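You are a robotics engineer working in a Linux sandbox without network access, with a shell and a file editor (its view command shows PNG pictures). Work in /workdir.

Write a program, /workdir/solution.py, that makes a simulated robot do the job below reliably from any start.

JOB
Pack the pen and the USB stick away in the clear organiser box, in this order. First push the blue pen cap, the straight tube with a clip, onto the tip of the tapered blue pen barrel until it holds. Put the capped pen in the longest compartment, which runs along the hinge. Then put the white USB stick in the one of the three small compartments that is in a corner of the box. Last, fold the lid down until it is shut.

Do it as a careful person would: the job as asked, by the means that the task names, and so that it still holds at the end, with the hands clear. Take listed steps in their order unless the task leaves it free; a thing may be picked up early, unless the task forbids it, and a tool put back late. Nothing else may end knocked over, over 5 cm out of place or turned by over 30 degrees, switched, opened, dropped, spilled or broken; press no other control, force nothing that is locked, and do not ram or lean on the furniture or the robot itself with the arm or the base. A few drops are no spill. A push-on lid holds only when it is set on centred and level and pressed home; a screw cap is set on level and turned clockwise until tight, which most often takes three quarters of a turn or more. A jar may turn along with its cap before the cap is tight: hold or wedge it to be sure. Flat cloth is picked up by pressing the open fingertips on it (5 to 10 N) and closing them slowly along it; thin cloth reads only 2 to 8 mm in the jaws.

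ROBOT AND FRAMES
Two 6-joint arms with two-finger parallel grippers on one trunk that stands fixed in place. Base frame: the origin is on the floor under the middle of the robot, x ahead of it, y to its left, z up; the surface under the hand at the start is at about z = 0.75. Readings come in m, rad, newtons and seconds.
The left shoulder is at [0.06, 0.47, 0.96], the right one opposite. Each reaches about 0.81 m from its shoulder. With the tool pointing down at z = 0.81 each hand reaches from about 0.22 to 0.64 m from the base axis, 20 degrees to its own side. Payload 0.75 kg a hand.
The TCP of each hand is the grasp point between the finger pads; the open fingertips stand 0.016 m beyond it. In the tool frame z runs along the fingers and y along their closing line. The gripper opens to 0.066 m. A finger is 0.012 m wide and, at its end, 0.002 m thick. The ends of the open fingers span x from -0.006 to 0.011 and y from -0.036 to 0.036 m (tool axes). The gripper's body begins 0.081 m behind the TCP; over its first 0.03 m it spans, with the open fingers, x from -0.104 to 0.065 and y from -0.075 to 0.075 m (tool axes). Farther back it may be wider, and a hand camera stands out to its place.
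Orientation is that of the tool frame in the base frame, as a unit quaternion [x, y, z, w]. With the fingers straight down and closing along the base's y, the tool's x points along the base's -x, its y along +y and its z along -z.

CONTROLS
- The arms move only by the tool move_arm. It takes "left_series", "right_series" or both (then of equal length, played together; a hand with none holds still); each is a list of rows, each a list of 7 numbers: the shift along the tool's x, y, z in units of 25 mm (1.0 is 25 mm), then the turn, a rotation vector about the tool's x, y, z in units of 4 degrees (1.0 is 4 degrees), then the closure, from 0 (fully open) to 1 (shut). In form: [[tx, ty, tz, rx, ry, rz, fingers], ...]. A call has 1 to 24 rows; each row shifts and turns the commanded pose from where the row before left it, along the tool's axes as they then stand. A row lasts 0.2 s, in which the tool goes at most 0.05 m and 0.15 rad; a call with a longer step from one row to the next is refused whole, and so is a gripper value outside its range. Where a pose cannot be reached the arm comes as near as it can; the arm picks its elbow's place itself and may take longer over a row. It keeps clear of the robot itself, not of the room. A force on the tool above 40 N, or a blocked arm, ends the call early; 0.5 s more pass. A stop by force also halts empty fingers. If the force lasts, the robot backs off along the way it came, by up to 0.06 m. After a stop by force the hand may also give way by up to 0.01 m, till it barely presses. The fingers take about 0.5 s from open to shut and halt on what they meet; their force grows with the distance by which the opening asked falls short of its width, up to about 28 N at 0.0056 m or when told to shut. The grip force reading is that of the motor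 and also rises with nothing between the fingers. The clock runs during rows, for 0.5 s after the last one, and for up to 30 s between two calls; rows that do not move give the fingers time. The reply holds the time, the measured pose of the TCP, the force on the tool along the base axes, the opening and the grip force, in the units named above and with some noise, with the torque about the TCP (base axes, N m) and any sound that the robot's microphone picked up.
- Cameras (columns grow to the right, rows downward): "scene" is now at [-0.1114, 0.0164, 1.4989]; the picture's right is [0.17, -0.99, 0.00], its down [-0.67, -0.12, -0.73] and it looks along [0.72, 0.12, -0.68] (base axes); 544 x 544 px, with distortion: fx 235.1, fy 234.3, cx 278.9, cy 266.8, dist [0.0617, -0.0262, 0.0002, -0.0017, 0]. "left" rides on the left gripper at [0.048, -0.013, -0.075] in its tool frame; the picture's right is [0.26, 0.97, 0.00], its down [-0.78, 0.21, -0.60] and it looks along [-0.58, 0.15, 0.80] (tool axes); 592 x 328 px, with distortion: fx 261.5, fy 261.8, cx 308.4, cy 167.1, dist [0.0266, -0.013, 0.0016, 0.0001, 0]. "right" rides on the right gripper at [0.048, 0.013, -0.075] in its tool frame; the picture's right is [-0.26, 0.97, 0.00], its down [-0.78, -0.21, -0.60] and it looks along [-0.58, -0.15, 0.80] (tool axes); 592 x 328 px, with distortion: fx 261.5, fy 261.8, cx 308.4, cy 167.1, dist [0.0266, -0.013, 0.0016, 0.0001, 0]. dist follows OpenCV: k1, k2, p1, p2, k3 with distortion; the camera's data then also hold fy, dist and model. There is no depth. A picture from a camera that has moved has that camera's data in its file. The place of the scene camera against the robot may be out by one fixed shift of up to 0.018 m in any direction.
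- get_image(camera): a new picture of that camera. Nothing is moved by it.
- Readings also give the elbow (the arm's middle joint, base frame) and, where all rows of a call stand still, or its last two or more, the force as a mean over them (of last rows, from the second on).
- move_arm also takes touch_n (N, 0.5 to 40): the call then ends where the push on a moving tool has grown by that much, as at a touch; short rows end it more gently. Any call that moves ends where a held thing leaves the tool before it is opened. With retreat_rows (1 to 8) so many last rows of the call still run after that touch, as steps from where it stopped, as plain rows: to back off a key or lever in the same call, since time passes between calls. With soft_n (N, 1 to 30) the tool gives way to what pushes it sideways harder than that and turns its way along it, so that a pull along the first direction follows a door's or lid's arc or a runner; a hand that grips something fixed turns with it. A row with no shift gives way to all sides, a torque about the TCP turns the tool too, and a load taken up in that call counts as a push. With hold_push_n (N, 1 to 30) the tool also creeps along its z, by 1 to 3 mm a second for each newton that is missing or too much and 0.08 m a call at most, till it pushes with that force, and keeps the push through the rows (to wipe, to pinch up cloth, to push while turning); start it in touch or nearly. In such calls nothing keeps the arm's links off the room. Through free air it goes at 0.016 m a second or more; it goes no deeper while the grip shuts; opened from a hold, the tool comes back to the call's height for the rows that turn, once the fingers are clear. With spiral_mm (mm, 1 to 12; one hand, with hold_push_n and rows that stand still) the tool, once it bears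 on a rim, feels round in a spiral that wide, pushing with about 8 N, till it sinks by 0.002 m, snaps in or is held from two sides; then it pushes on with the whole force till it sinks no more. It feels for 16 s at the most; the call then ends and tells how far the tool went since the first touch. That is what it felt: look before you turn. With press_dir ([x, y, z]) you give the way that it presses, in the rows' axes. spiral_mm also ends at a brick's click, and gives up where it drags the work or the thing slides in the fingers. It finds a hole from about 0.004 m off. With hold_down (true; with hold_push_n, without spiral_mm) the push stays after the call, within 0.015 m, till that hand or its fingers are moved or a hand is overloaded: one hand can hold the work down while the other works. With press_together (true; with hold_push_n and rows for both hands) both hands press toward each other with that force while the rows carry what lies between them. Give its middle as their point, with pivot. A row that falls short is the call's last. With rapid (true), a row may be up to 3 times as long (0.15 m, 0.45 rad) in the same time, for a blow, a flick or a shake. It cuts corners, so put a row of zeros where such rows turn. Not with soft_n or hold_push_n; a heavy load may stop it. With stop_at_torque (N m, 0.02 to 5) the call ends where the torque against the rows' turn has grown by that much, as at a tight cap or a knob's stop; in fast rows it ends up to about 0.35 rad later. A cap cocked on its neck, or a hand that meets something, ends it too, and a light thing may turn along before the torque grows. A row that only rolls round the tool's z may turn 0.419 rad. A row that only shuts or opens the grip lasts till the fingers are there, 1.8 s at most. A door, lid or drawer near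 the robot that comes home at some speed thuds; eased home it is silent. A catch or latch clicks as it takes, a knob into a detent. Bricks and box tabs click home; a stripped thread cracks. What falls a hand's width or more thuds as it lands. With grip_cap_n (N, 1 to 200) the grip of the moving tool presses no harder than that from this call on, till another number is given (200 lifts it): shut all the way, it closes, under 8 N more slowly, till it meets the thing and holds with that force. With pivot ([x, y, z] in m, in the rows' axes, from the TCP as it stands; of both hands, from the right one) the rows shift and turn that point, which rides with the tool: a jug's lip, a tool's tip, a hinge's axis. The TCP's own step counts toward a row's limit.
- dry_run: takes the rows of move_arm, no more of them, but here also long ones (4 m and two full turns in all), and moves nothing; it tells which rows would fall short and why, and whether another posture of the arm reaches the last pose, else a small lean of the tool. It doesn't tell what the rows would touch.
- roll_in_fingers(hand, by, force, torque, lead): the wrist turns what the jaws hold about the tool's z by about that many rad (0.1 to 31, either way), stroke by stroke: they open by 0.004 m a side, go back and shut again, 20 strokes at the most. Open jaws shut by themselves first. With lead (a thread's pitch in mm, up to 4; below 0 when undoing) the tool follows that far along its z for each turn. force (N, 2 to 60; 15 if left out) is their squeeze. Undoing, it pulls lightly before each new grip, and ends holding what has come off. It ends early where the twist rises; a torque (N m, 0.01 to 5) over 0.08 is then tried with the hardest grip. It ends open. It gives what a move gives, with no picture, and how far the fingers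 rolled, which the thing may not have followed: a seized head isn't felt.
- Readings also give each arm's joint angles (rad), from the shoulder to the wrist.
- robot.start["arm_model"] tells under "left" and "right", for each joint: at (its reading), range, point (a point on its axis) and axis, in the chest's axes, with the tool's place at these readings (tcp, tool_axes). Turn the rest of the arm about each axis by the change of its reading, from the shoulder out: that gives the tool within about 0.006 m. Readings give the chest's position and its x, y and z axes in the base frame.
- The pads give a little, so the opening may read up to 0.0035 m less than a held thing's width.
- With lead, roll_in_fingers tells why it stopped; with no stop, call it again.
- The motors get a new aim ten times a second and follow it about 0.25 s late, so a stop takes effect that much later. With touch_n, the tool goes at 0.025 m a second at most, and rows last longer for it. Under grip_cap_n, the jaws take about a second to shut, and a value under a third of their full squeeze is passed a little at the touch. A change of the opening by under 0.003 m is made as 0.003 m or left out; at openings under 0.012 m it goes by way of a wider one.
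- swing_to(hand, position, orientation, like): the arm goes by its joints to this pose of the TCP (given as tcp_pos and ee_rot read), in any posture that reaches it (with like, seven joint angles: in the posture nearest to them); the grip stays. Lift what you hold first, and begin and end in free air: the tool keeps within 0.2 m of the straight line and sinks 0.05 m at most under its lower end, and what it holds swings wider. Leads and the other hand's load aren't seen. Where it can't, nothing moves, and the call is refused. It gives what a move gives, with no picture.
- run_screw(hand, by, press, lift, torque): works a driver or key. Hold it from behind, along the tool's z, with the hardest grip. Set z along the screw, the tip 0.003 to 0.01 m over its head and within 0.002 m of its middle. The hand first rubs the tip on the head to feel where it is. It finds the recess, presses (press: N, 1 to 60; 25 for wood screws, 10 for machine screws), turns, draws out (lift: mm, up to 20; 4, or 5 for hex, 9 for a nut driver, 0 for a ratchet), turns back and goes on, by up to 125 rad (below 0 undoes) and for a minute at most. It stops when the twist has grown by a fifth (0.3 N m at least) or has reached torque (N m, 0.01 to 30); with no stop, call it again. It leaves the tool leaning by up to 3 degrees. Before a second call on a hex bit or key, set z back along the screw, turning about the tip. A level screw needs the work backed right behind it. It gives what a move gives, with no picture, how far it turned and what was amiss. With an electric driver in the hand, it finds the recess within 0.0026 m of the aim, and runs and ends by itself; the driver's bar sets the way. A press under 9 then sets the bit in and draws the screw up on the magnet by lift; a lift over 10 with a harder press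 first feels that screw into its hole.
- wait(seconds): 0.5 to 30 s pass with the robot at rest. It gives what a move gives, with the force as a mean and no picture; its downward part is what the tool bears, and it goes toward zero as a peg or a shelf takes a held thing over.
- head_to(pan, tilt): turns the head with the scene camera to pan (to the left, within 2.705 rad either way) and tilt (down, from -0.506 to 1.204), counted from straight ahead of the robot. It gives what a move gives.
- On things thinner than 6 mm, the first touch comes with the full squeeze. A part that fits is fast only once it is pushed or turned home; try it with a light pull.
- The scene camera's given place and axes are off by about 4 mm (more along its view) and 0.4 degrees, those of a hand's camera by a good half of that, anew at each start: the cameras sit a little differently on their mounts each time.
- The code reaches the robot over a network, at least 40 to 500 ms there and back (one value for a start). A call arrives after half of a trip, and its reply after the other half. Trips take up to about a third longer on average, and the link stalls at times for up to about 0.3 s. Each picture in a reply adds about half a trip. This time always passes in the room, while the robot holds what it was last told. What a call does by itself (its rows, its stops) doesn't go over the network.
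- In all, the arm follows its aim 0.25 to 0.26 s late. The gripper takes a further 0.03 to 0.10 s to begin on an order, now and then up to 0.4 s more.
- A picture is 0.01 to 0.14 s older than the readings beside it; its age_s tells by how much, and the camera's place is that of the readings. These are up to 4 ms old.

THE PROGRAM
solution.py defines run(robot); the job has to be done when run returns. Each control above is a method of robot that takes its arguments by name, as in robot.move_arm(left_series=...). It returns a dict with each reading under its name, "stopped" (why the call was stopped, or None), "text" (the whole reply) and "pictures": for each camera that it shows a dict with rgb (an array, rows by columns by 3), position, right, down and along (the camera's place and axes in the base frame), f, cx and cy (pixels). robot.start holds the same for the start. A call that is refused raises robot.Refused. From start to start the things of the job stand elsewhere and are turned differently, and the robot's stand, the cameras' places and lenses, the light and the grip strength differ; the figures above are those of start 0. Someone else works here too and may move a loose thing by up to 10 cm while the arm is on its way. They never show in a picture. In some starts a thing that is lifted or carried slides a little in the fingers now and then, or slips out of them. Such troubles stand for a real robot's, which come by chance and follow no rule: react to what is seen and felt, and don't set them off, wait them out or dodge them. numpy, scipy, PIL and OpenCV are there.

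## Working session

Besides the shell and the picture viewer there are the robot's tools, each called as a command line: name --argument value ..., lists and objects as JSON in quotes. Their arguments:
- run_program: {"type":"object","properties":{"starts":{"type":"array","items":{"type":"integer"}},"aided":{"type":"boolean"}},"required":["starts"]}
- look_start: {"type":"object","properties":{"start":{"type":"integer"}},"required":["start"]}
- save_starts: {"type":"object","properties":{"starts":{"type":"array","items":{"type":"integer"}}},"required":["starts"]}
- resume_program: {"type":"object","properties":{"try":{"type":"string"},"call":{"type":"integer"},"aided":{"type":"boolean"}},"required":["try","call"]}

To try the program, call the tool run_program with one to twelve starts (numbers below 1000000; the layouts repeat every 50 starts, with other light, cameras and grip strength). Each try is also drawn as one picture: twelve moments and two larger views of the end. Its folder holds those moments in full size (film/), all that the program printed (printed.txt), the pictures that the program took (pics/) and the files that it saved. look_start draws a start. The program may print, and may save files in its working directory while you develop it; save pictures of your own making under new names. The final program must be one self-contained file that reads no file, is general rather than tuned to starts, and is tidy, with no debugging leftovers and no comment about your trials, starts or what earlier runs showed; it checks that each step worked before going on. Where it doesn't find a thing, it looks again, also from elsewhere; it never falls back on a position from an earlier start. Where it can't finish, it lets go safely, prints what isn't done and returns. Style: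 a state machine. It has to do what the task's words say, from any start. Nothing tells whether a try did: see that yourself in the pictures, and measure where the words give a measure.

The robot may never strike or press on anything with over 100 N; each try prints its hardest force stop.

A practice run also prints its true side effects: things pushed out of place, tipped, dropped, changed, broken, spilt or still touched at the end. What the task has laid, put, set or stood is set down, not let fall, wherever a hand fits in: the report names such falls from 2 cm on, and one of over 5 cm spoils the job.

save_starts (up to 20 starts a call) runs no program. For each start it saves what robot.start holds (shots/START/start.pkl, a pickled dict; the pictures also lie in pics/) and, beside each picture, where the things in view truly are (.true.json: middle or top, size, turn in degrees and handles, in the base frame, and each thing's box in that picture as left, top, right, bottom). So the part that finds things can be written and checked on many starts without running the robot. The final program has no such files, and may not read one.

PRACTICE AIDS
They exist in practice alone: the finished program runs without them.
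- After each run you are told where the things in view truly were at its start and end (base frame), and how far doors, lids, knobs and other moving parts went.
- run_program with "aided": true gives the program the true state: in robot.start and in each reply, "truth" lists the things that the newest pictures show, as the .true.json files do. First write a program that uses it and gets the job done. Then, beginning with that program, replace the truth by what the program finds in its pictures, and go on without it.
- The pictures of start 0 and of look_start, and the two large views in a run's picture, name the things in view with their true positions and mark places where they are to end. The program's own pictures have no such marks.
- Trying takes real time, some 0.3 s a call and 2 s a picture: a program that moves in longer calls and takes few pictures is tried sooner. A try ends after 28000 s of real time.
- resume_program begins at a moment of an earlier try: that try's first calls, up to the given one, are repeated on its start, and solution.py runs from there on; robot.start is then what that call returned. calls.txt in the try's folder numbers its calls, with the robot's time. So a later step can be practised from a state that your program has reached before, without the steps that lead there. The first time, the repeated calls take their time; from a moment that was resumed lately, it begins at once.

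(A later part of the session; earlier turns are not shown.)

View /workdir/v/m.png

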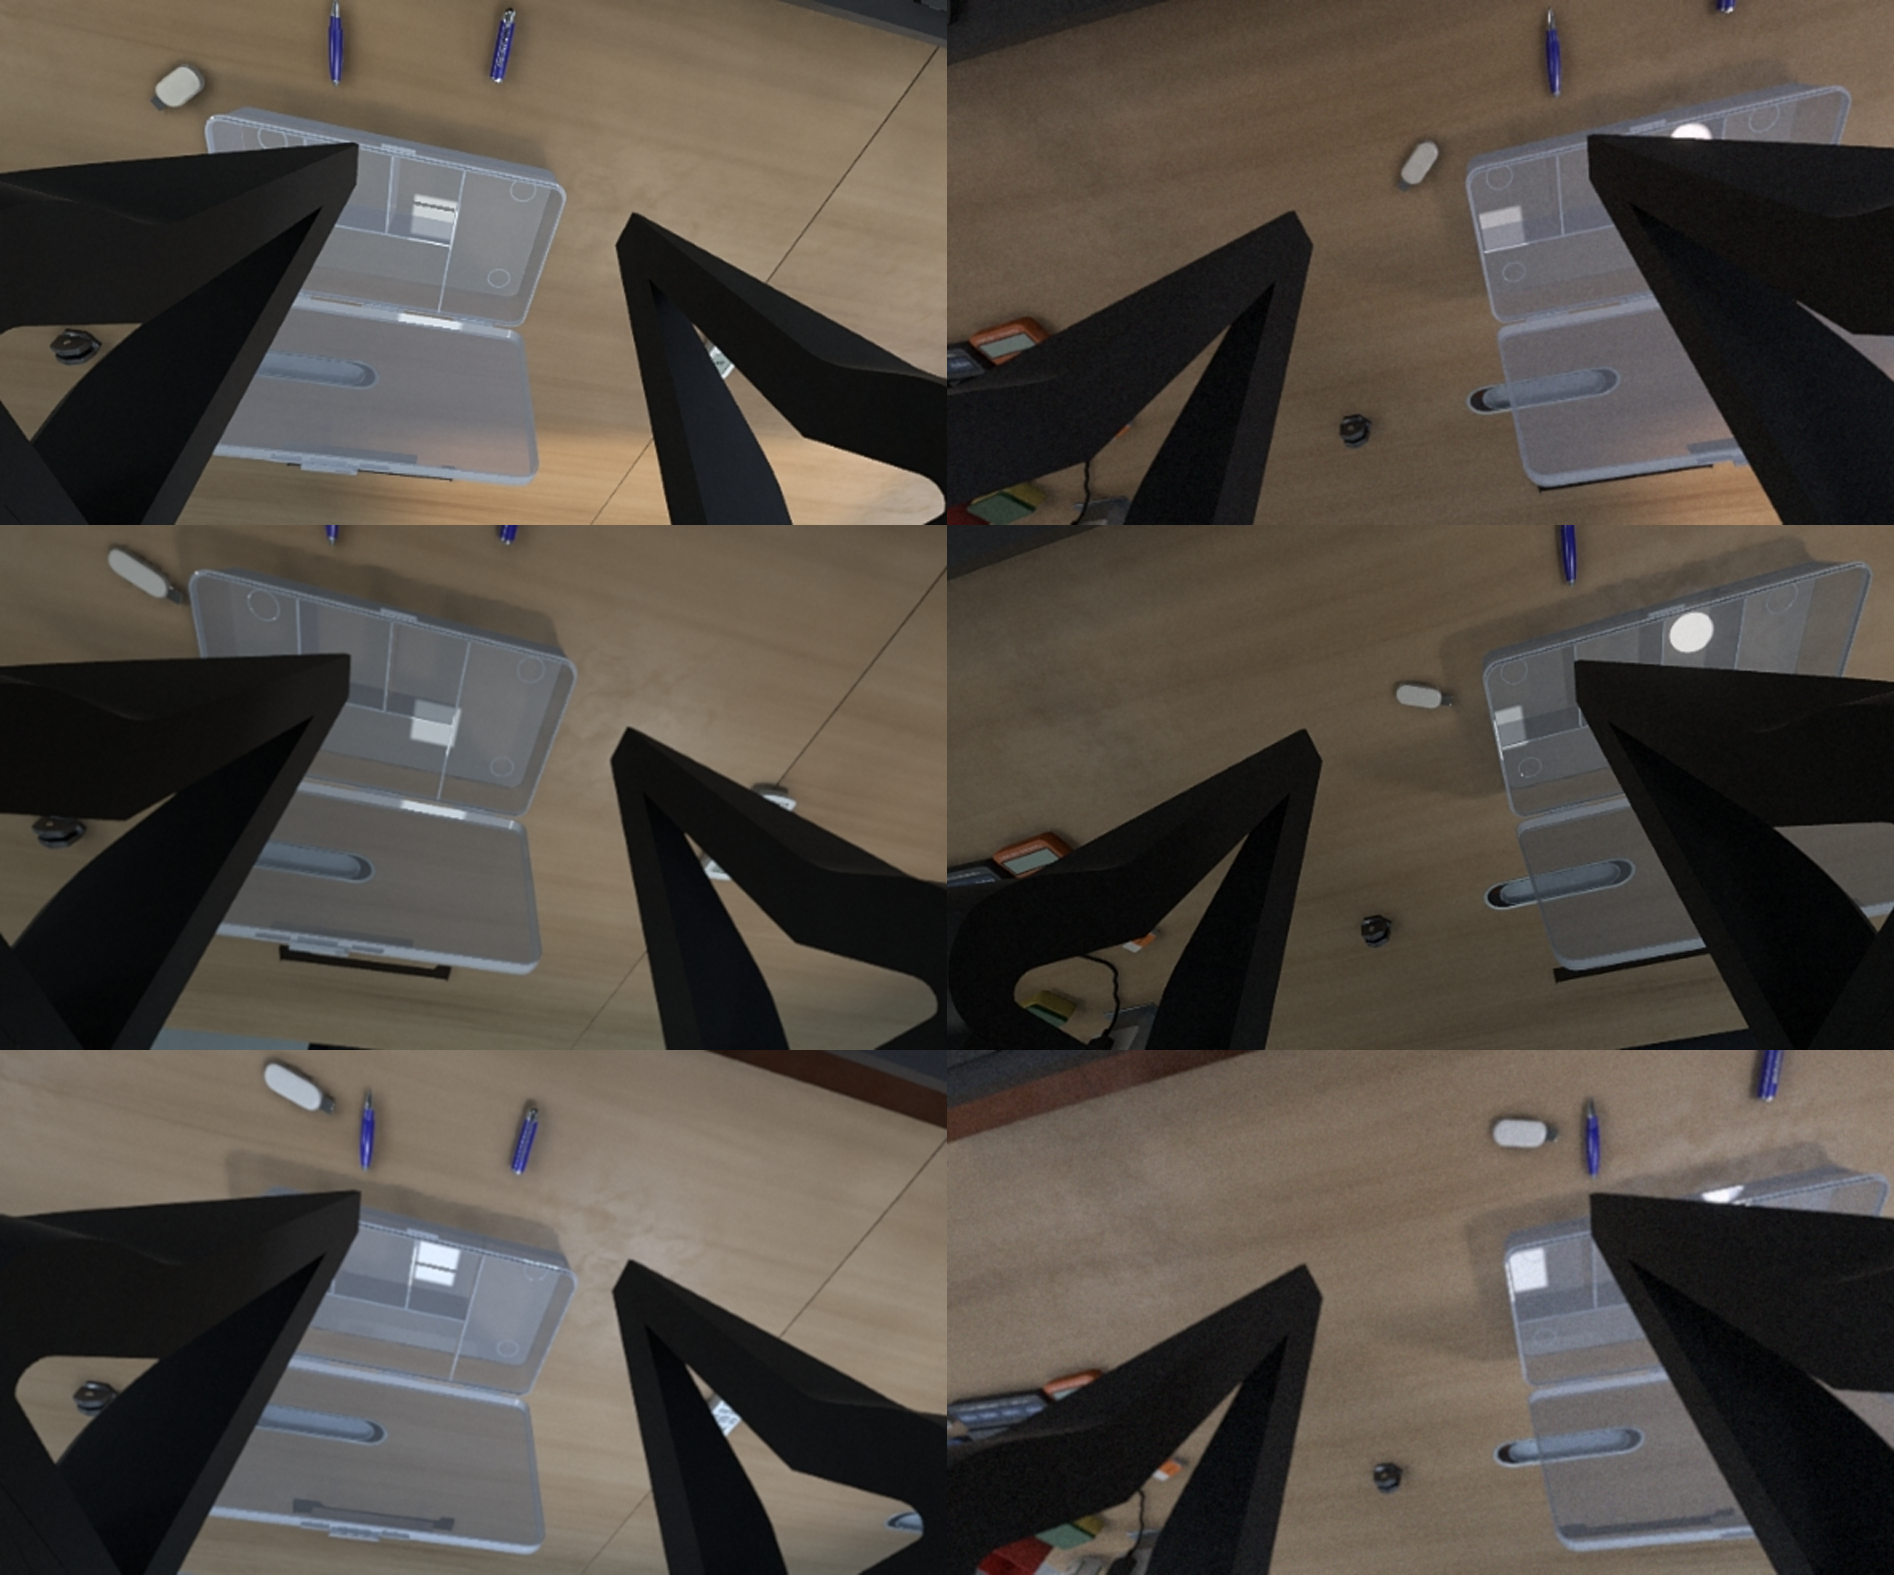

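```bash
cd /workdir; cat > solution.py <<'E'
import numpy as np, pickle
from scipy.spatial.transform import Rotation as Rot
LOG=[]
def run(robot):
    def show(tag,r):
        LOG.append((tag,r))
        print('==',tag); print(r['text']); print('keys',[k for k in r if k not in robot.start], list(r.get('pictures',{})))
    def brief(tag,r):
        LOG.append((tag,r))
        print(tag,'t',r['t'],'L',r['left_tcp_pos'],r['left_ee_rot'],r['left_ft_force'],r['stopped'])
    print(robot.start.get('truth'))
    print([m for m in dir(robot) if not m.startswith('_')])
    show('dry',robot.dry_run(left_series=[[0,0,4,0,0,0,0]]))
    show('zero',robot.move_arm(left_series=[[0,0,0,0,0,0,0]]))
    for i in range(3): brief('zero',robot.move_arm(left_series=[[0,0,0,0,0,0,0]]))
    brief('down 200',robot.move_arm(left_series=[[0,0,1,0,0,0,0]]*8))
    for i in range(3): brief('zero',robot.move_arm(left_series=[[0,0,0,0,0,0,0]]))
    for ax in range(3):
        for sg in (1,-1):
            for i in range(8):
                row=[0]*7; row[ax]=sg*0.04
                brief(f'1mm ax{ax} {sg}',robot.move_arm(left_series=[row]))
    show('img',robot.get_image(camera='left'))
    show('wait',robot.wait(seconds=0.5))
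    show('head',robot.head_to(pan=0.1,tilt=0.95))
    pickle.dump(LOG,open('log.pkl','wb'))
E
```

```text
(no output)
```

run_program --starts '[0]' --aided true

```text
start 0: the program ran to its end; ended at 50 s after 60 calls; force stops 0; side effects: none; picture: runs/003_start0/film.png
truly, at the start (base frame, m): pen barrel middle [0.29, 0.0, 0.756], turned -90.0 degrees; organiser's long back compartment top [0.504, 0.018, 0.752], turned -90.0 degrees; wide USB stick middle [0.364, -0.149, 0.755], turned -48.0 degrees; organiser's right small compartment top [0.411, -0.056, 0.752], turned -90.0 degrees; organiser lid middle [0.564, 0.07, 0.904], turned to 86.0 degrees (shut 0.0, open 191.0); organiser latch middle [0.543, 0.07, 1.01], turned to 26.0 degrees (shut 0.0, open 80.0); pen cap middle [0.259, 0.15, 0.758], turned -90.0 degrees; organiser box middle [0.457, 0.07, 0.777], turned -90.0 degrees
truly, at the end (base frame, m): pen barrel middle [0.29, 0.0, 0.756], turned -90.0 degrees; organiser's long back compartment top [0.504, 0.018, 0.752], turned -90.0 degrees; wide USB stick middle [0.364, -0.149, 0.755], turned -48.0 degrees; organiser's right small compartment top [0.411, -0.056, 0.752], turned -90.0 degrees; organiser lid middle [0.564, 0.07, 0.904], turned to 86.0 degrees (shut 0.0, open 191.0); pen cap middle [0.259, 0.15, 0.758], turned -90.0 degrees; organiser box middle [0.457, 0.07, 0.777], turned -90.0 degrees
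truly, parts that move: organiser lid turns from 0 (shut) to 191 (open) degrees: 86 at the start, 86 to 86 on the way, 86 at the end; organiser latch turns from 0 (shut) to 80 (open) degrees: 26 at the start, 26 to 26 on the way, 26 at the end
[0.7, 0.1, 6.6] None
1mm ax2 1 t 40.5 L [0.2578, 0.1343, 0.9111] [0.001, 1.0, 0.0, 0.002] [1.4, 0.1, 5.3] None
1mm ax2 -1 t 41.3 L [0.2577, 0.1343, 0.911] [0.001, 1.0, 0.0, 0.002] [-1.3, 3.1, 3.3] None
1mm ax2 -1 t 42.4 L [0.2577, 0.1343, 0.9108] [0.001, 1.0, 0.0, 0.002] [-2.3, 4.8, 1.7] None
1mm ax2 -1 t 43.2 L [0.2577, 0.1343, 0.9108] [0.001, 1.0, 0.0, 0.002] [-3.6, 6.3, -0.4] None
1mm ax2 -1 t 44.0 L [0.2574, 0.1347, 0.9108] [0.001, 1.0, 0.002, 0.001] [-3.4, 7.2, -1.3] None
1mm ax2 -1 t 44.8 L [0.2571, 0.135, 0.9106] [0.001, 1.0, 0.003, 0.0] [-0.7, 4.2, -1.1] None
1mm ax2 -1 t 45.6 L [0.2568, 0.1354, 0.9106] [0.001, 1.0, 0.003, 0.0] [-1.8, 3.8, -1.0] None
1mm ax2 -1 t 46.4 L [0.2568, 0.1353, 0.9107] [0.001, 1.0, 0.003, 0.0] [-1.0, 3.9, -1.4] None
1mm ax2 -1 t 47.2 L [0.2562, 0.1364, 0.9109] [0.001, 1.0, 0.006, -0.002] [-2.2, 6.5, -3.9] None
== img
taken
keys ['taken'] ['left']
== wait
t: 48.5
left_tcp_pos: [0.2563, 0.1362, 0.9111]
left_ee_rot: [0.001, 1.0, 0.006, -0.002]
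left_ft_force: [-3.3, 6.1, -4.0]
left_mean force: [-3.36, 5.77, -3.9]
left_torque: [-0.34, -0.22, 0.01]
left_opening: 0.066
left_grip_force: 0.1
left_joint angles: [1.04, 0.206, 0.0, 1.815, -0.003, 1.133, 1.038]
left_elbow: [0.121, 0.367, 1.241]
right_tcp_pos: [0.2689, -0.1089, 1.1124]
right_ee_rot: [0.0, 1.0, -0.003, -0.003]
right_ft_force: [-1.1, -1.2, -0.4]
right_mean force: [-0.15, -0.3, -0.04]
right_torque: [0.0, -0.01, -0.01]
right_opening: 0.066
right_grip_force: 0.0
right_joint angles: [1.044, 0.237, 0.0, 1.082, 0.003, 1.831, 1.045]
right_elbow: [0.125, -0.3589, 1.2369]
chest position: [0.0, 0.0001, 0.9599]
chest axes: [[1.0, 0.0, 0.0], [0.0, 1.0, 0.0], [0.0, 0.0, 1.0]]
head pan, tilt: [0.171, 0.749]
keys ['left_mean force', 'right_mean force'] []
== head
t: 49.7
left_tcp_pos: [0.2564, 0.136, 0.9114]
left_ee_rot: [0.001, 1.0, 0.006, -0.002]
left_ft_force: [-2.8, 5.3, -3.0]
left_torque: [-0.33, -0.16, -0.01]
left_opening: 0.066
left_grip_force: 0.1
left_joint angles: [1.04, 0.206, 0.0, 1.815, -0.003, 1.133, 1.038]
left_elbow: [0.121, 0.367, 1.241]
right_tcp_pos: [0.2689, -0.1089, 1.1123]
right_ee_rot: [0.0, 1.0, -0.003, -0.003]
right_ft_force: [0.2, -0.2, 0.5]
right_torque: [0.0, -0.03, 0.0]
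right_opening: 0.066
right_grip_force: 0.0
right_joint angles: [1.044, 0.237, 0.0, 1.082, 0.003, 1.831, 1.045]
right_elbow: [0.125, -0.3589, 1.2369]
chest position: [0.0, 0.0001, 0.9599]
chest axes: [[1.0, 0.0, 0.0], [0.0, 1.0, 0.0], [0.0, 0.0, 1.0]]
head pan, tilt: [0.099, 0.948]
keys [] []
```

```bash
cd /workdir; ls runs/003_start0 runs/003_start0/*/ | head -40; cat runs/003_start0/printed.txt | cut -c1-400 | head -100; head -5 runs/003_start0/calls.txt
```

```text
runs/003_start0:
calls.txt
film
film.png
log.pkl
pics
printed.txt
solution.py

runs/003_start0/film/:
00_0s.png
01_6s.png
02_11s.png
03_11s.png
04_17s.png
05_23s.png
06_28s.png
07_34s.png
08_40s.png
09_40s.png
10_45s.png
11_50s.png

runs/003_start0/pics/:
000_left.json
000_left.png
000_right.json
000_right.png
000_scene.json
000_scene.png
066_left.json
066_left.png
[{'name': 'pen barrel', 'centre': [0.29, 0.0, 0.756], 'size': [0.012, 0.012, 0.076], 'yaw': -90.0, 'tilt': 90, 'foot_top_z': [0.75, 0.762]}, {'name': "organiser's long back compartment", 'top': [0.504, 0.018, 0.752], 'size': [0.231, 0.096], 'yaw': -90.0}, {'name': 'wide USB stick', 'centre': [0.364, -0.149, 0.755], 'size': [0.061, 0.024, 0.011], 'yaw': -48.0, 'tilt': 0, 'foot_top_z': [0.75, 0.761]
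['Refused', 'start']
== dry
every row is in reach
keys ['every row is in reach'] []
== zero
t: 0.9
left_tcp_pos: [0.2577, 0.1339, 1.1126]
left_ee_rot: [0.0, 1.0, 0.004, -0.002]
left_ft_force: [-1.3, 1.2, -1.3]
left_mean force: [-0.65, 1.48, -1.07]
left_torque: [-0.07, 0.05, 0.0]
left_opening: 0.066
left_grip_force: 0.1
left_joint angles: [1.04, 0.133, 0.0, 1.229, -0.002, 1.791, 1.038]
left_elbow: [0.11, 0.3851, 1.2501]
right_tcp_pos: [0.2684, -0.1087, 1.1121]
right_ee_rot: [0.0, 1.0, -0.003, -0.003]
right_ft_force: [-3.0, -3.9, -3.2]
right_mean force: [-2.64, -3.49, -3.31]
right_torque: [0.1, -0.2, -0.02]
right_opening: 0.066
right_grip_force: 0.1
right_joint angles: [1.047, 0.237, 0.0, 1.084, 0.003, 1.829, 1.045]
right_elbow: [0.124, -0.3591, 1.238]
left joints allow a turn about the tool's z of: [4.014, -1.92]
chest position: [0.0, 0.0001, 0.9599]
chest axes: [[1.0, 0.0, 0.0], [0.0, 1.0, 0.0], [0.0, 0.0, 1.0]]
head pan, tilt: [0.171, 0.749]
keys ['left_mean force', 'right_mean force', "left joints allow a turn about the tool's z of"] []
zero t 1.7 L [0.2577, 0.1339, 1.1126] [0.0, 1.0, 0.004, -0.002] [-1.6, 0.9, -0.8] None
zero t 2.5 L [0.2577, 0.1339, 1.1126] [0.0, 1.0, 0.004, -0.002] [-0.6, 1.5, -2.1] None
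zero t 3.3 L [0.2578, 0.1339, 1.1126] [0.0, 1.0, 0.004, -0.002] [0.1, 0.6, -1.2] None
down 200 t 5.5 L [0.2591, 0.1341, 0.921] [-0.002, 1.0, -0.001, 0.003] [0.8, -1.8, 5.7] None
zero t 6.4 L [0.2593, 0.1341, 0.9201] [-0.002, 1.0, -0.002, 0.003] [-0.3, -0.1, 5.9] None
zero t 7.2 L [0.2592, 0.1342, 0.9198] [-0.001, 1.0, -0.001, 0.003] [0.6, -0.1, 5.9] None
zero t 8.0 L [0.2591, 0.1342, 0.9196] [-0.001, 1.0, -0.001, 0.002] [0.8, 0.4, 5.3] None
1mm ax0 1 t 8.8 L [0.2577, 0.134, 0.9191] [0.0, 1.0, 0.0, 0.002] [1.8, -1.7, 6.5] None
1mm ax0 1 t 9.6 L [0.2571, 0.135, 0.9175] [0.001, 1.0, 0.001, 0.001] [2.0, -2.5, 5.4] None
1mm ax0 1 t 10.4 L [0.2565, 0.1349, 0.9174] [0.001, 1.0, 0.001, 0.001] [4.4, -4.1, 4.2] None
1mm ax0 1 t 11.2 L [0.2545, 0.1347, 0.9164] [0.001, 1.0, 0.003, 0.0] [3.0, -4.1, 4.9] None
1mm ax0 1 t 12.1 L [0.2544, 0.1348, 0.9162] [0.001, 1.0, 0.003, 0.0] [2.4, -4.8, 4.8] None
1mm ax0 1 t 12.9 L [0.2529, 0.1345, 0.9153] [0.001, 1.0, 0.003, 0.0] [3.7, -2.8, 5.1] None
1mm ax0 1 t 13.7 L [0.2521, 0.1353, 0.9145] [0.001, 1.0, 0.003, 0.0] [4.5, -4.9, 3.4] None
1mm ax0 1 t 14.5 L [0.2511, 0.1346, 0.9144] [0.001, 1.0, 0.003, -0.001] [3.3, -4.3, 4.0] None
1mm ax0 -1 t 15.3 L [0.2509, 0.1346, 0.9143] [0.001, 1.0, 0.004, -0.001] [3.4, -4.4, 3.8] None
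1mm ax0 -1 t 16.1 L [0.2509, 0.1347, 0.9142] [0.001, 1.0, 0.004, -0.001] [1.1, -2.5, 3.0] None
1mm ax0 -1 t 17.0 L [0.251, 0.1348, 0.9141] [0.001, 1.0, 0.004, -0.001] [-0.7, -0.5, 3.2] None
1mm ax0 -1 t 17.8 L [0.2518, 0.1353, 0.9139] [0.0, 1.0, 0.004, -0.001] [-0.9, 0.8, 1.5] None
1mm ax0 -1 t 18.6 L [0.252, 0.1354, 0.9138] [0.0, 1.0, 0.004, -0.001] [-2.1, 2.1, 1.4] None
1mm ax0 -1 t 19.4 L [0.2531, 0.1361, 0.914] [0.0, 1.0, 0.004, -0.001] [-4.9, 6.2, -0.4] None
1mm ax0 -1 t 20.2 L [0.2541, 0.1365, 0.9141] [-0.001, 1.0, 0.003, -0.001] [-4.1, 5.5, 0.5] None
1mm ax0 -1 t 21.0 L [0.2547, 0.1365, 0.9141] [-0.001, 1.0, 0.003, 0.0] [-6.2, 10.7, -1.2] None
1mm ax1 1 t 21.8 L [0.2555, 0.1369, 0.9143] [-0.001, 1.0, 0.003, 0.0] [-5.5, 7.8, 0.0] None
1mm ax1 1 t 22.6 L [0.2558, 0.1369, 0.9143] [-0.001, 1.0, 0.003, 0.0] [-2.4, 1.7, 2.1] None
1mm ax1 1 t 23.4 L [0.2565, 0.1372, 0.9141] [0.0, 1.0, 0.003, 0.0] [0.6, -3.2, 2.1] None
1mm ax1 1 t 24.2 L [0.2571, 0.1384, 0.9137] [0.0, 1.0, 0.004, -0.001] [1.9, -5.6, 3.6] None
1mm ax1 1 t 25.0 L [0.2574, 0.1396, 0.9126] [0.0, 1.0, 0.005, -0.001] [3.2, -7.7, 3.3] None
1mm ax1 1 t 25.9 L [0.2574, 0.1397, 0.9124] [0.0, 1.0, 0.005, -0.001] [3.5, -6.4, 3.0] None
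1mm ax1 1 t 26.7 L [0.2565, 0.1408, 0.9115] [0.0, 1.0, 0.007, -0.003] [4.5, -9.2, 1.9] None
1mm ax1 1 t 27.5 L [0.2572, 0.1415, 0.9113] [0.0, 1.0, 0.007, -0.003] [4.2, -8.6, 1.5] None
1mm ax1 -1 t 28.3 L [0.257, 0.142, 0.9109] [0.0, 1.0, 0.008, -0.003] [4.6, -8.5, 2.2] None
1mm ax1 -1 t 29.1 L [0.257, 0.142, 0.9108] [0.0, 1.0, 0.008, -0.003] [0.6, -2.4, 0.2] None
1mm ax1 -1 t 29.9 L [0.257, 0.142, 0.9109] [0.0, 1.0, 0.008, -0.003] [-1.1, 2.1, -0.1] None
1mm ax1 -1 t 30.7 L [0.257, 0.1418, 0.911] [0.0, 1.0, 0.007, -0.003] [-3.7, 6.0, -1.5] None
1mm ax1 -1 t 31.5 L [0.2565, 0.1404, 0.9117] [0.001, 1.0, 0.006, -0.002] [-3.8, 8.6, -2.3] None
1mm ax1 -1 t 32.4 L [0.2568, 0.1399, 0.9122] [0.001, 1.0, 0.005, -0.002] [-4.8, 9.9, -1.7] None
1mm ax1 -1 t 33.1 L [0.2567, 0.1382, 0.9135] [0.001, 1.0, 0.003, 0.0] [-6.2, 10.1, -4.4] None
1mm ax1 -1 t 34.0 L [0.2573, 0.137, 0.9146] [0.001, 1.0, 0.002, 0.001] [-5.7, 11.0, -2.8] None
1mm ax2 1 t 34.8 L [0.2567, 0.1365, 0.9145] [0.001, 1.0, 0.002, 0.001] [-4.5, 10.1, -0.2] None
1mm ax2 1 t 35.6 L [0.2568, 0.1363, 0.9146] [0.001, 1.0, 0.002, 0.001] [-3.6, 9.4, -0.2] None
1mm ax2 1 t 36.4 L [0.2568, 0.1362, 0.9134] [0.001, 1.0, 0.003, 0.0] [-4.8, 8.4, 3.1] None
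1mm ax2 1 t 37.2 L [0.2571, 0.1358, 0.9136] [0.001, 1.0, 0.002, 0.001] [-0.7, 1.8, 4.6] None
1mm ax2 1 t 38.0 L [0.2573, 0.1354, 0.9131] [0.001, 1.0, 0.001, 0.002] [-1.3, 3.2, 4.6] None
1mm ax2 1 t 38.8 L [0.2578, 0.1347, 0.9114] [0.001, 1.0, 0.001, 0.001] [-1.4, 3.9, 4.3] None
1mm ax2 1 t 39.6 L [0.2579, 0.1342, 0.9113] [0.001, 1.0, 0.0, 0.002] [0.7, 0.1, 6.6] None
1mm ax2 1 t 40.5 L [0.2578, 0.1343, 0.9111] [0.001, 1.0, 0.0, 0.002] [1.4, 0.1, 5.3] None
1mm ax2 -1 t 41.3 L [0.2577, 0.1343, 0.911] [0.001, 1.0, 0.0, 0.002] [-1.3, 3.1, 3.3] None
1mm ax2 -1 t 42.4 L [0.2577, 0.1343, 0.9108] [0.001, 1.0, 0.0, 0.002] [-2.3, 4.8, 1.7] None
1mm ax2 -1 t 43.2 L [0.2577, 0.1343, 0.9108] [0.001, 1.0, 0.0, 0.002] [-3.6, 6.3, -0.4] None
1mm ax2 -1 t 44.0 L [0.2574, 0.1347, 0.9108] [0.001, 1.0, 0.002, 0.001] [-3.4, 7.2, -1.3] None
1mm ax2 -1 t 44.8 L [0.2571, 0.135, 0.9106] [0.001, 1.0, 0.003, 0.0] [-0.7, 4.2, -1.1] None
1mm ax2 -1 t 45.6 L [0.2568, 0.1354, 0.9106] [0.001, 1.0, 0.003, 0.0] [-1.8, 3.8, -1.0] None
1mm ax2 -1 t 46.4 L [0.2568, 0.1353, 0.9107] [0.001, 1.0, 0.003, 0.0] [-1.0, 3.9, -1.4] None
1mm ax2 -1 t 47.2 L [0.2562, 0.1364, 0.9109] [0.001, 1.0, 0.006, -0.002] [-2.2, 6.5, -3.9] None
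== img
taken
keys ['taken'] ['left']
== wait
t: 48.5
left_tcp_pos: [0.2563, 0.1362, 0.9111]
left_ee_rot: [0.001, 1.0, 0.006, -0.002]
left_ft_force: [-3.3, 6.1, -4.0]
left_mean force: [-3.36, 5.77, -3.9]
left_torque: [-0.34, -0.22, 0.01]
left_opening: 0.066
left_grip_force: 0.1
left_joint angles: [1.04, 0.206, 0.0, 1.815, -0.003, 1.133, 1.038]
left_elbow: [0.121, 0.367, 1.241]
right_tcp_pos: [0.2689, -0.1089, 1.1124]
1 0.1 s dry_run
2 0.9 s move_arm
3 1.7 s move_arm
4 2.5 s move_arm
5 3.3 s move_arm
```

```bash
cd /workdir; cat > err0.py <<'E'
import json,pickle,numpy as np
def proj(p,X):
    d=np.asarray(X)-p['position']; x=d@p['right']/(d@p['along']); y=d@p['down']/(d@p['along'])
    k1,k2,p1,p2,k3=p['dist']; r2=x*x+y*y; s=1+k1*r2+k2*r2*r2
    return np.array([p['f']*(x*s+2*p1*x*y+p2*(r2+2*x*x))+p['cx'],p['fy']*(y*s+p1*(r2+2*y*y)+2*p2*x*y)+p['cy']])
for s in range(14):
    d=pickle.load(open(f'shots/{s}/start.pkl','rb'))
    out=[]
    for c in ['scene','left','right']:
        o=[]
        for t in json.load(open(f'shots/{s}/pics/000_{c}.true.json'))['things']:
            if t['name'] in('pen barrel','pen cap','wide USB stick') and 'box' in t:
                b=t['box']; e=np.array([(b[0]+b[2])/2,(b[1]+b[3])/2])-proj(d['pictures'][c],t['centre'])
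                o.append(t['name'][-3:]+str(np.round(e).astype(int).tolist()))
        out.append(c[0]+':'+' '.join(o))
    print(s,' | '.join(out), d['pictures']['left']['dist'], d['pictures']['left']['cx'])
E
python3 err0.py
```

```text
0 s:rel[3, 1] ick[5, 2] cap[3, 0] | l:rel[1, 13] ick[7, 18] cap[-2, 9] | r:rel[-10, 25] ick[-7, 18] cap[-24, 57] [ 0.0266 -0.013   0.0016  0.0001  0.    ] 308.4
1 s:rel[0, -6] ick[0, -6] cap[1, -6] | l:rel[-5, 2] ick[-16, -18] cap[-3, 0] | r:rel[-11, 43] ick[-7, 5] [ 0.0266 -0.013   0.0016  0.0001  0.    ] 308.4
2 s:rel[-1, -3] ick[0, -3] cap[-1, -3] | l:cap[7, 31] | r:rel[-5, 10] ick[-3, 8] [ 0.0266 -0.013   0.0016  0.0001  0.    ] 308.4
3 s:rel[5, -2] ick[6, -1] cap[5, -2] | l:rel[9, 1] ick[8, -9] cap[10, -4] | r:rel[10, 9] ick[5, -5] [ 0.0266 -0.013   0.0016  0.0001  0.    ] 308.4
4 s:rel[-2, 0] ick[-1, 0] cap[-2, -1] | l:rel[4, 26] ick[8, 5] cap[0, 18] | r:rel[-24, 19] ick[-15, 8] [ 0.0266 -0.013   0.0016  0.0001  0.    ] 308.4
5 s:rel[3, 0] ick[4, 0] cap[2, 0] | l:rel[-14, -2] cap[-10, -7] | r:rel[-28, 40] ick[-20, 6] [ 0.0266 -0.013   0.0016  0.0001  0.    ] 308.4
6 s:rel[1, -3] ick[2, -3] cap[2, -3] | l:rel[6, 3] ick[7, 5] cap[4, 4] | r:rel[6, 7] ick[7, 7] cap[4, 19] [ 0.0266 -0.013   0.0016  0.0001  0.    ] 308.4
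7 s:rel[1, -4] ick[2, -4] cap[1, -3] | l:rel[12, 12] cap[11, 8] | r:rel[-1, 26] ick[-5, -7] [ 0.0266 -0.013   0.0016  0.0001  0.    ] 308.4
8 s:rel[1, -2] ick[2, -2] cap[1, -2] | l:rel[-15, 5] cap[-15, -1] | r:rel[-7, 2] ick[-5, 17] [ 0.0266 -0.013   0.0016  0.0001  0.    ] 308.4
9 s:rel[4, 1] ick[4, 0] cap[4, 1] | l:rel[-13, 8] ick[-17, 4] cap[-14, 4] | r:rel[0, 2] ick[-2, -10] [ 0.0266 -0.013   0.0016  0.0001  0.    ] 308.4
10 s:rel[-1, -1] ick[0, -1] cap[-1, -1] | l:rel[0, 30] ick[4, 17] cap[-4, 21] | r:rel[15, 13] ick[6, -5] [ 0.0266 -0.013   0.0016  0.0001  0.    ] 308.4
11 s:rel[2, -4] ick[2, -4] cap[2, -4] | l:rel[0, -5] cap[1, 0] | r:rel[2, 2] [ 0.0266 -0.013   0.0016  0.0001  0.    ] 308.4
12 s:rel[2, -2] ick[2, -2] cap[2, -2] | l:rel[-1, -3] ick[-9, 4] cap[0, -7] | r:rel[-3, 17] ick[0, 1] [ 0.0266 -0.013   0.0016  0.0001  0.    ] 308.4
13 s:rel[-2, -3] ick[-2, -3] cap[-2, -2] | l:rel[1, 20] ick[20, 41] cap[-1, 7] | r:rel[-7, 22] ick[-2, 18] cap[-19, 44] [ 0.0266 -0.013   0.0016  0.0001  0.    ] 308.4
```

View /workdir/runs/003_start0/film.png

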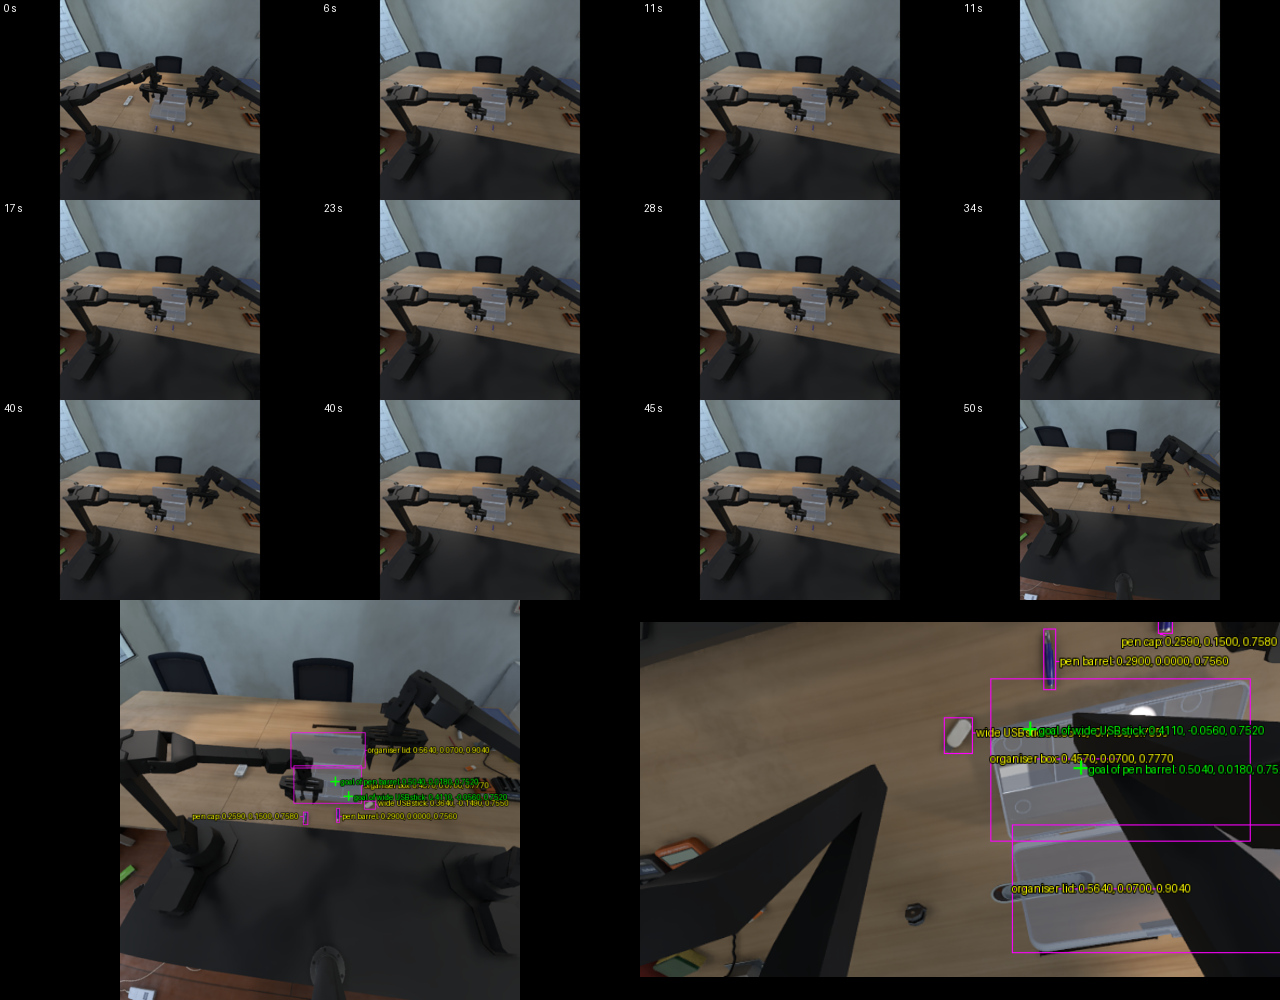

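```bash
cd /workdir; python3 - <<'E'
import pickle
L=pickle.load(open('runs/003_start0/log.pkl','rb'))
for t,r in L:
    if t=='img':
        print({k:v for k,v in r.items() if k!='pictures'}); print({k:v for k,v in r['pictures']['left'].items() if k!='rgb'})
E
cat > lib0.py <<'E'
import numpy as np, pickle, math
from scipy.spatial.transform import Rotation as Rot
LOG=[]
def down(yaw=0.0, lean=0.0, roll=0.0):
    """yaw: heading of -tool x; lean: fingers tip toward heading; roll: about tool x."""
    R=Rot.from_euler('z',yaw,degrees=True)*Rot.from_matrix(np.diag([-1.,1,-1]))
    return R*Rot.from_euler('y',-lean,degrees=True)*Rot.from_euler('x',roll,degrees=True)
class Bot:
    def __init__(s,robot):
        s.r=robot; s.last=robot.start
        s.cmd={h:s.pose(h) for h in('left','right')}
        s.g={'left':0.,'right':0.}
    def pose(s,h): return np.array(s.last[h+'_tcp_pos']),Rot.from_quat(s.last[h+'_ee_rot'])
    def rows(s,h,way):
        p,R=s.cmd[h]; out=[]
        for q,Q,g in way:
            out.append([*(R.inv().apply(q-p)/0.025),*(np.degrees((R.inv()*Q).as_rotvec())/4),g]); p,R=q,Q
        s.cmd[h]=(p,R)
        return [[float(v) for v in r] for r in out]
    def line(s,h,q,Q,n):
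        p,R=s.cmd[h]; rv=(R.inv()*Q).as_rotvec()
        return [(p+(q-p)*k/n,R*Rot.from_rotvec(rv*k/n),s.g[h]) for k in range(1,n+1)]
    def send(s,ways,**kw):
        rows={h:s.rows(h,w) for h,w in ways.items()}
        n=len(next(iter(rows.values())))
        for i in range(0,n,24):
            s.last=s.r.move_arm(**{h+'_series':r[i:i+24] for h,r in rows.items()},**kw)
            if s.last['stopped']: print('STOP',s.last['stopped']); break
        return s.last
    def go(s,step=0.03,**T):
        n=1
        for h,(q,Q) in T.items():
            p,R=s.cmd[h]; n=max(n,math.ceil(np.linalg.norm(q-p)/step),math.ceil((R.inv()*Q).magnitude()/0.12))
        return s.send({h:s.line(h,np.array(q),Q,n) for h,(q,Q) in T.items()})
    def grip(s,**G):
        s.g.update(G)
        return s.send({h:[(*s.cmd[h],g)]*3 for h,g in G.items()})
    def err(s,h):
        p,R=s.pose(h); q,Q=s.cmd[h]
        return np.round((p-q)*1000,1),np.round(np.degrees((R*Q.inv()).as_rotvec()),1)
    def snap(s,cam,tag=''):
        r=s.r.get_image(camera=cam)
        LOG.append(dict(tag=tag,cam=cam,pic=r['pictures'][cam],read={k:v for k,v in s.last.items() if k not in('pictures','text')},truth=r.get('truth')))
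        return r['pictures'][cam]
def save(): pickle.dump(LOG,open('log.pkl','wb'))
E
cat > e.py <<'E'
def run(robot):
    b=Bot(robot)
    T={t['name']:t for t in robot.start['truth']}
    c=np.array(T['organiser box']['centre'])
    b.last=robot.head_to(pan=0.1,tilt=0.9)
    for h,sg in(('left',1),('right',-1)):
        o='right' if h=='left' else 'left'
        b.go(**{o:(np.array([0.25,-sg*0.33,1.08]),down(0))})
        if h=='left': b.snap('scene')
        for d,yaw,lean,roll in [((-0.22,0,1.05),0,-15,0),((-0.22,0.06*sg,1.05),0,-15,0),((-0.17,0,1.05),0,-15,0),((-0.22,0,0.97),0,-15,0),((-0.22,0,0.97),0,0,0),((-0.22,0,0.90),0,0,0),((-0.22,0,0.84),0,0,0),((-0.22,0,0.97),0,0,0),
                                ((-0.18,0.1*sg,0.97),-45*sg,0,0),((-0.18,0.12*sg,0.97),-90*sg,0,0),((-0.18,0.12*sg,0.90),-90*sg,20,0),((-0.18,0.08*sg,0.90),-90*sg,35,0),((-0.18,0.12*sg,0.97),-90*sg,0,0),((-0.18,-0.05*sg,0.97),45*sg,0,0),((-0.22,0,1.05),0,-15,0)]:
            b.go(**{h:(np.array([c[0]+d[0],c[1]+d[1],d[2]]),down(yaw,lean,roll))})
            b.last=robot.wait(seconds=0.5)
            print(h,d,yaw,lean,b.err(h),b.last[h+'_joint angles'])
            b.snap(h)
    b.snap('scene')
    save()
E
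cat lib0.py e.py > solution.py
```

```text
{'stopped': None, 'text': 'taken', 'taken': '', 'truth': [{'name': 'pen barrel', 'centre': [0.29, 0.0, 0.756], 'size': [0.012, 0.012, 0.076], 'yaw': -90.0, 'tilt': 90, 'foot_top_z': [0.75, 0.762]}, {'name': "organiser's long back compartment", 'top': [0.504, 0.018, 0.752], 'size': [0.231, 0.096], 'yaw': -90.0}, {'name': 'wide USB stick', 'centre': [0.364, -0.149, 0.755], 'size': [0.061, 0.024, 0.011], 'yaw': -48.0, 'tilt': 0, 'foot_top_z': [0.75, 0.761]}, {'name': "organiser's right small compartment", 'top': [0.411, -0.056, 0.752], 'size': [0.082, 0.086], 'yaw': -90.0}, {'name': 'organiser lid', 'centre': [0.564, 0.07, 0.904], 'handles': [[0.549, 0.036, 1.004]], 'moves': 'turns', 'axis': [0.0, 1.0, 0.0], 'pivot': [0.561, 0.07, 0.803], 'now': 86.0, 'shut_open': [0.0, 191.0]}, {'name': 'pen cap', 'centre': [0.259, 0.15, 0.758], 'size': [0.014, 0.016, 0.062], 'yaw': -90.0, 'tilt': 90, 'foot_top_z': [0.75, 0.766]}, {'name': 'organiser box', 'centre': [0.457, 0.07, 0.777], 'size': [0.341, 0.196, 0.055], 'yaw': -90.0, 'tilt': 0, 'foot_top_z': [0.75, 0.805]}]}
{'position': array([0.2095, 0.1235, 0.9873]), 'right': array([-0.2547,  0.9669,  0.0134]), 'down': array([0.7778, 0.1966, 0.5969]), 'along': array([ 0.5746,  0.1625, -0.8022]), 'f': 261.5, 'cx': 308.4, 'cy': 167.1, 'fy': 261.8, 'dist': array([ 0.0266, -0.013 ,  0.0016,  0.0001,  0.    ]), 'model': 'radial', 'age_s': 0.093}
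```

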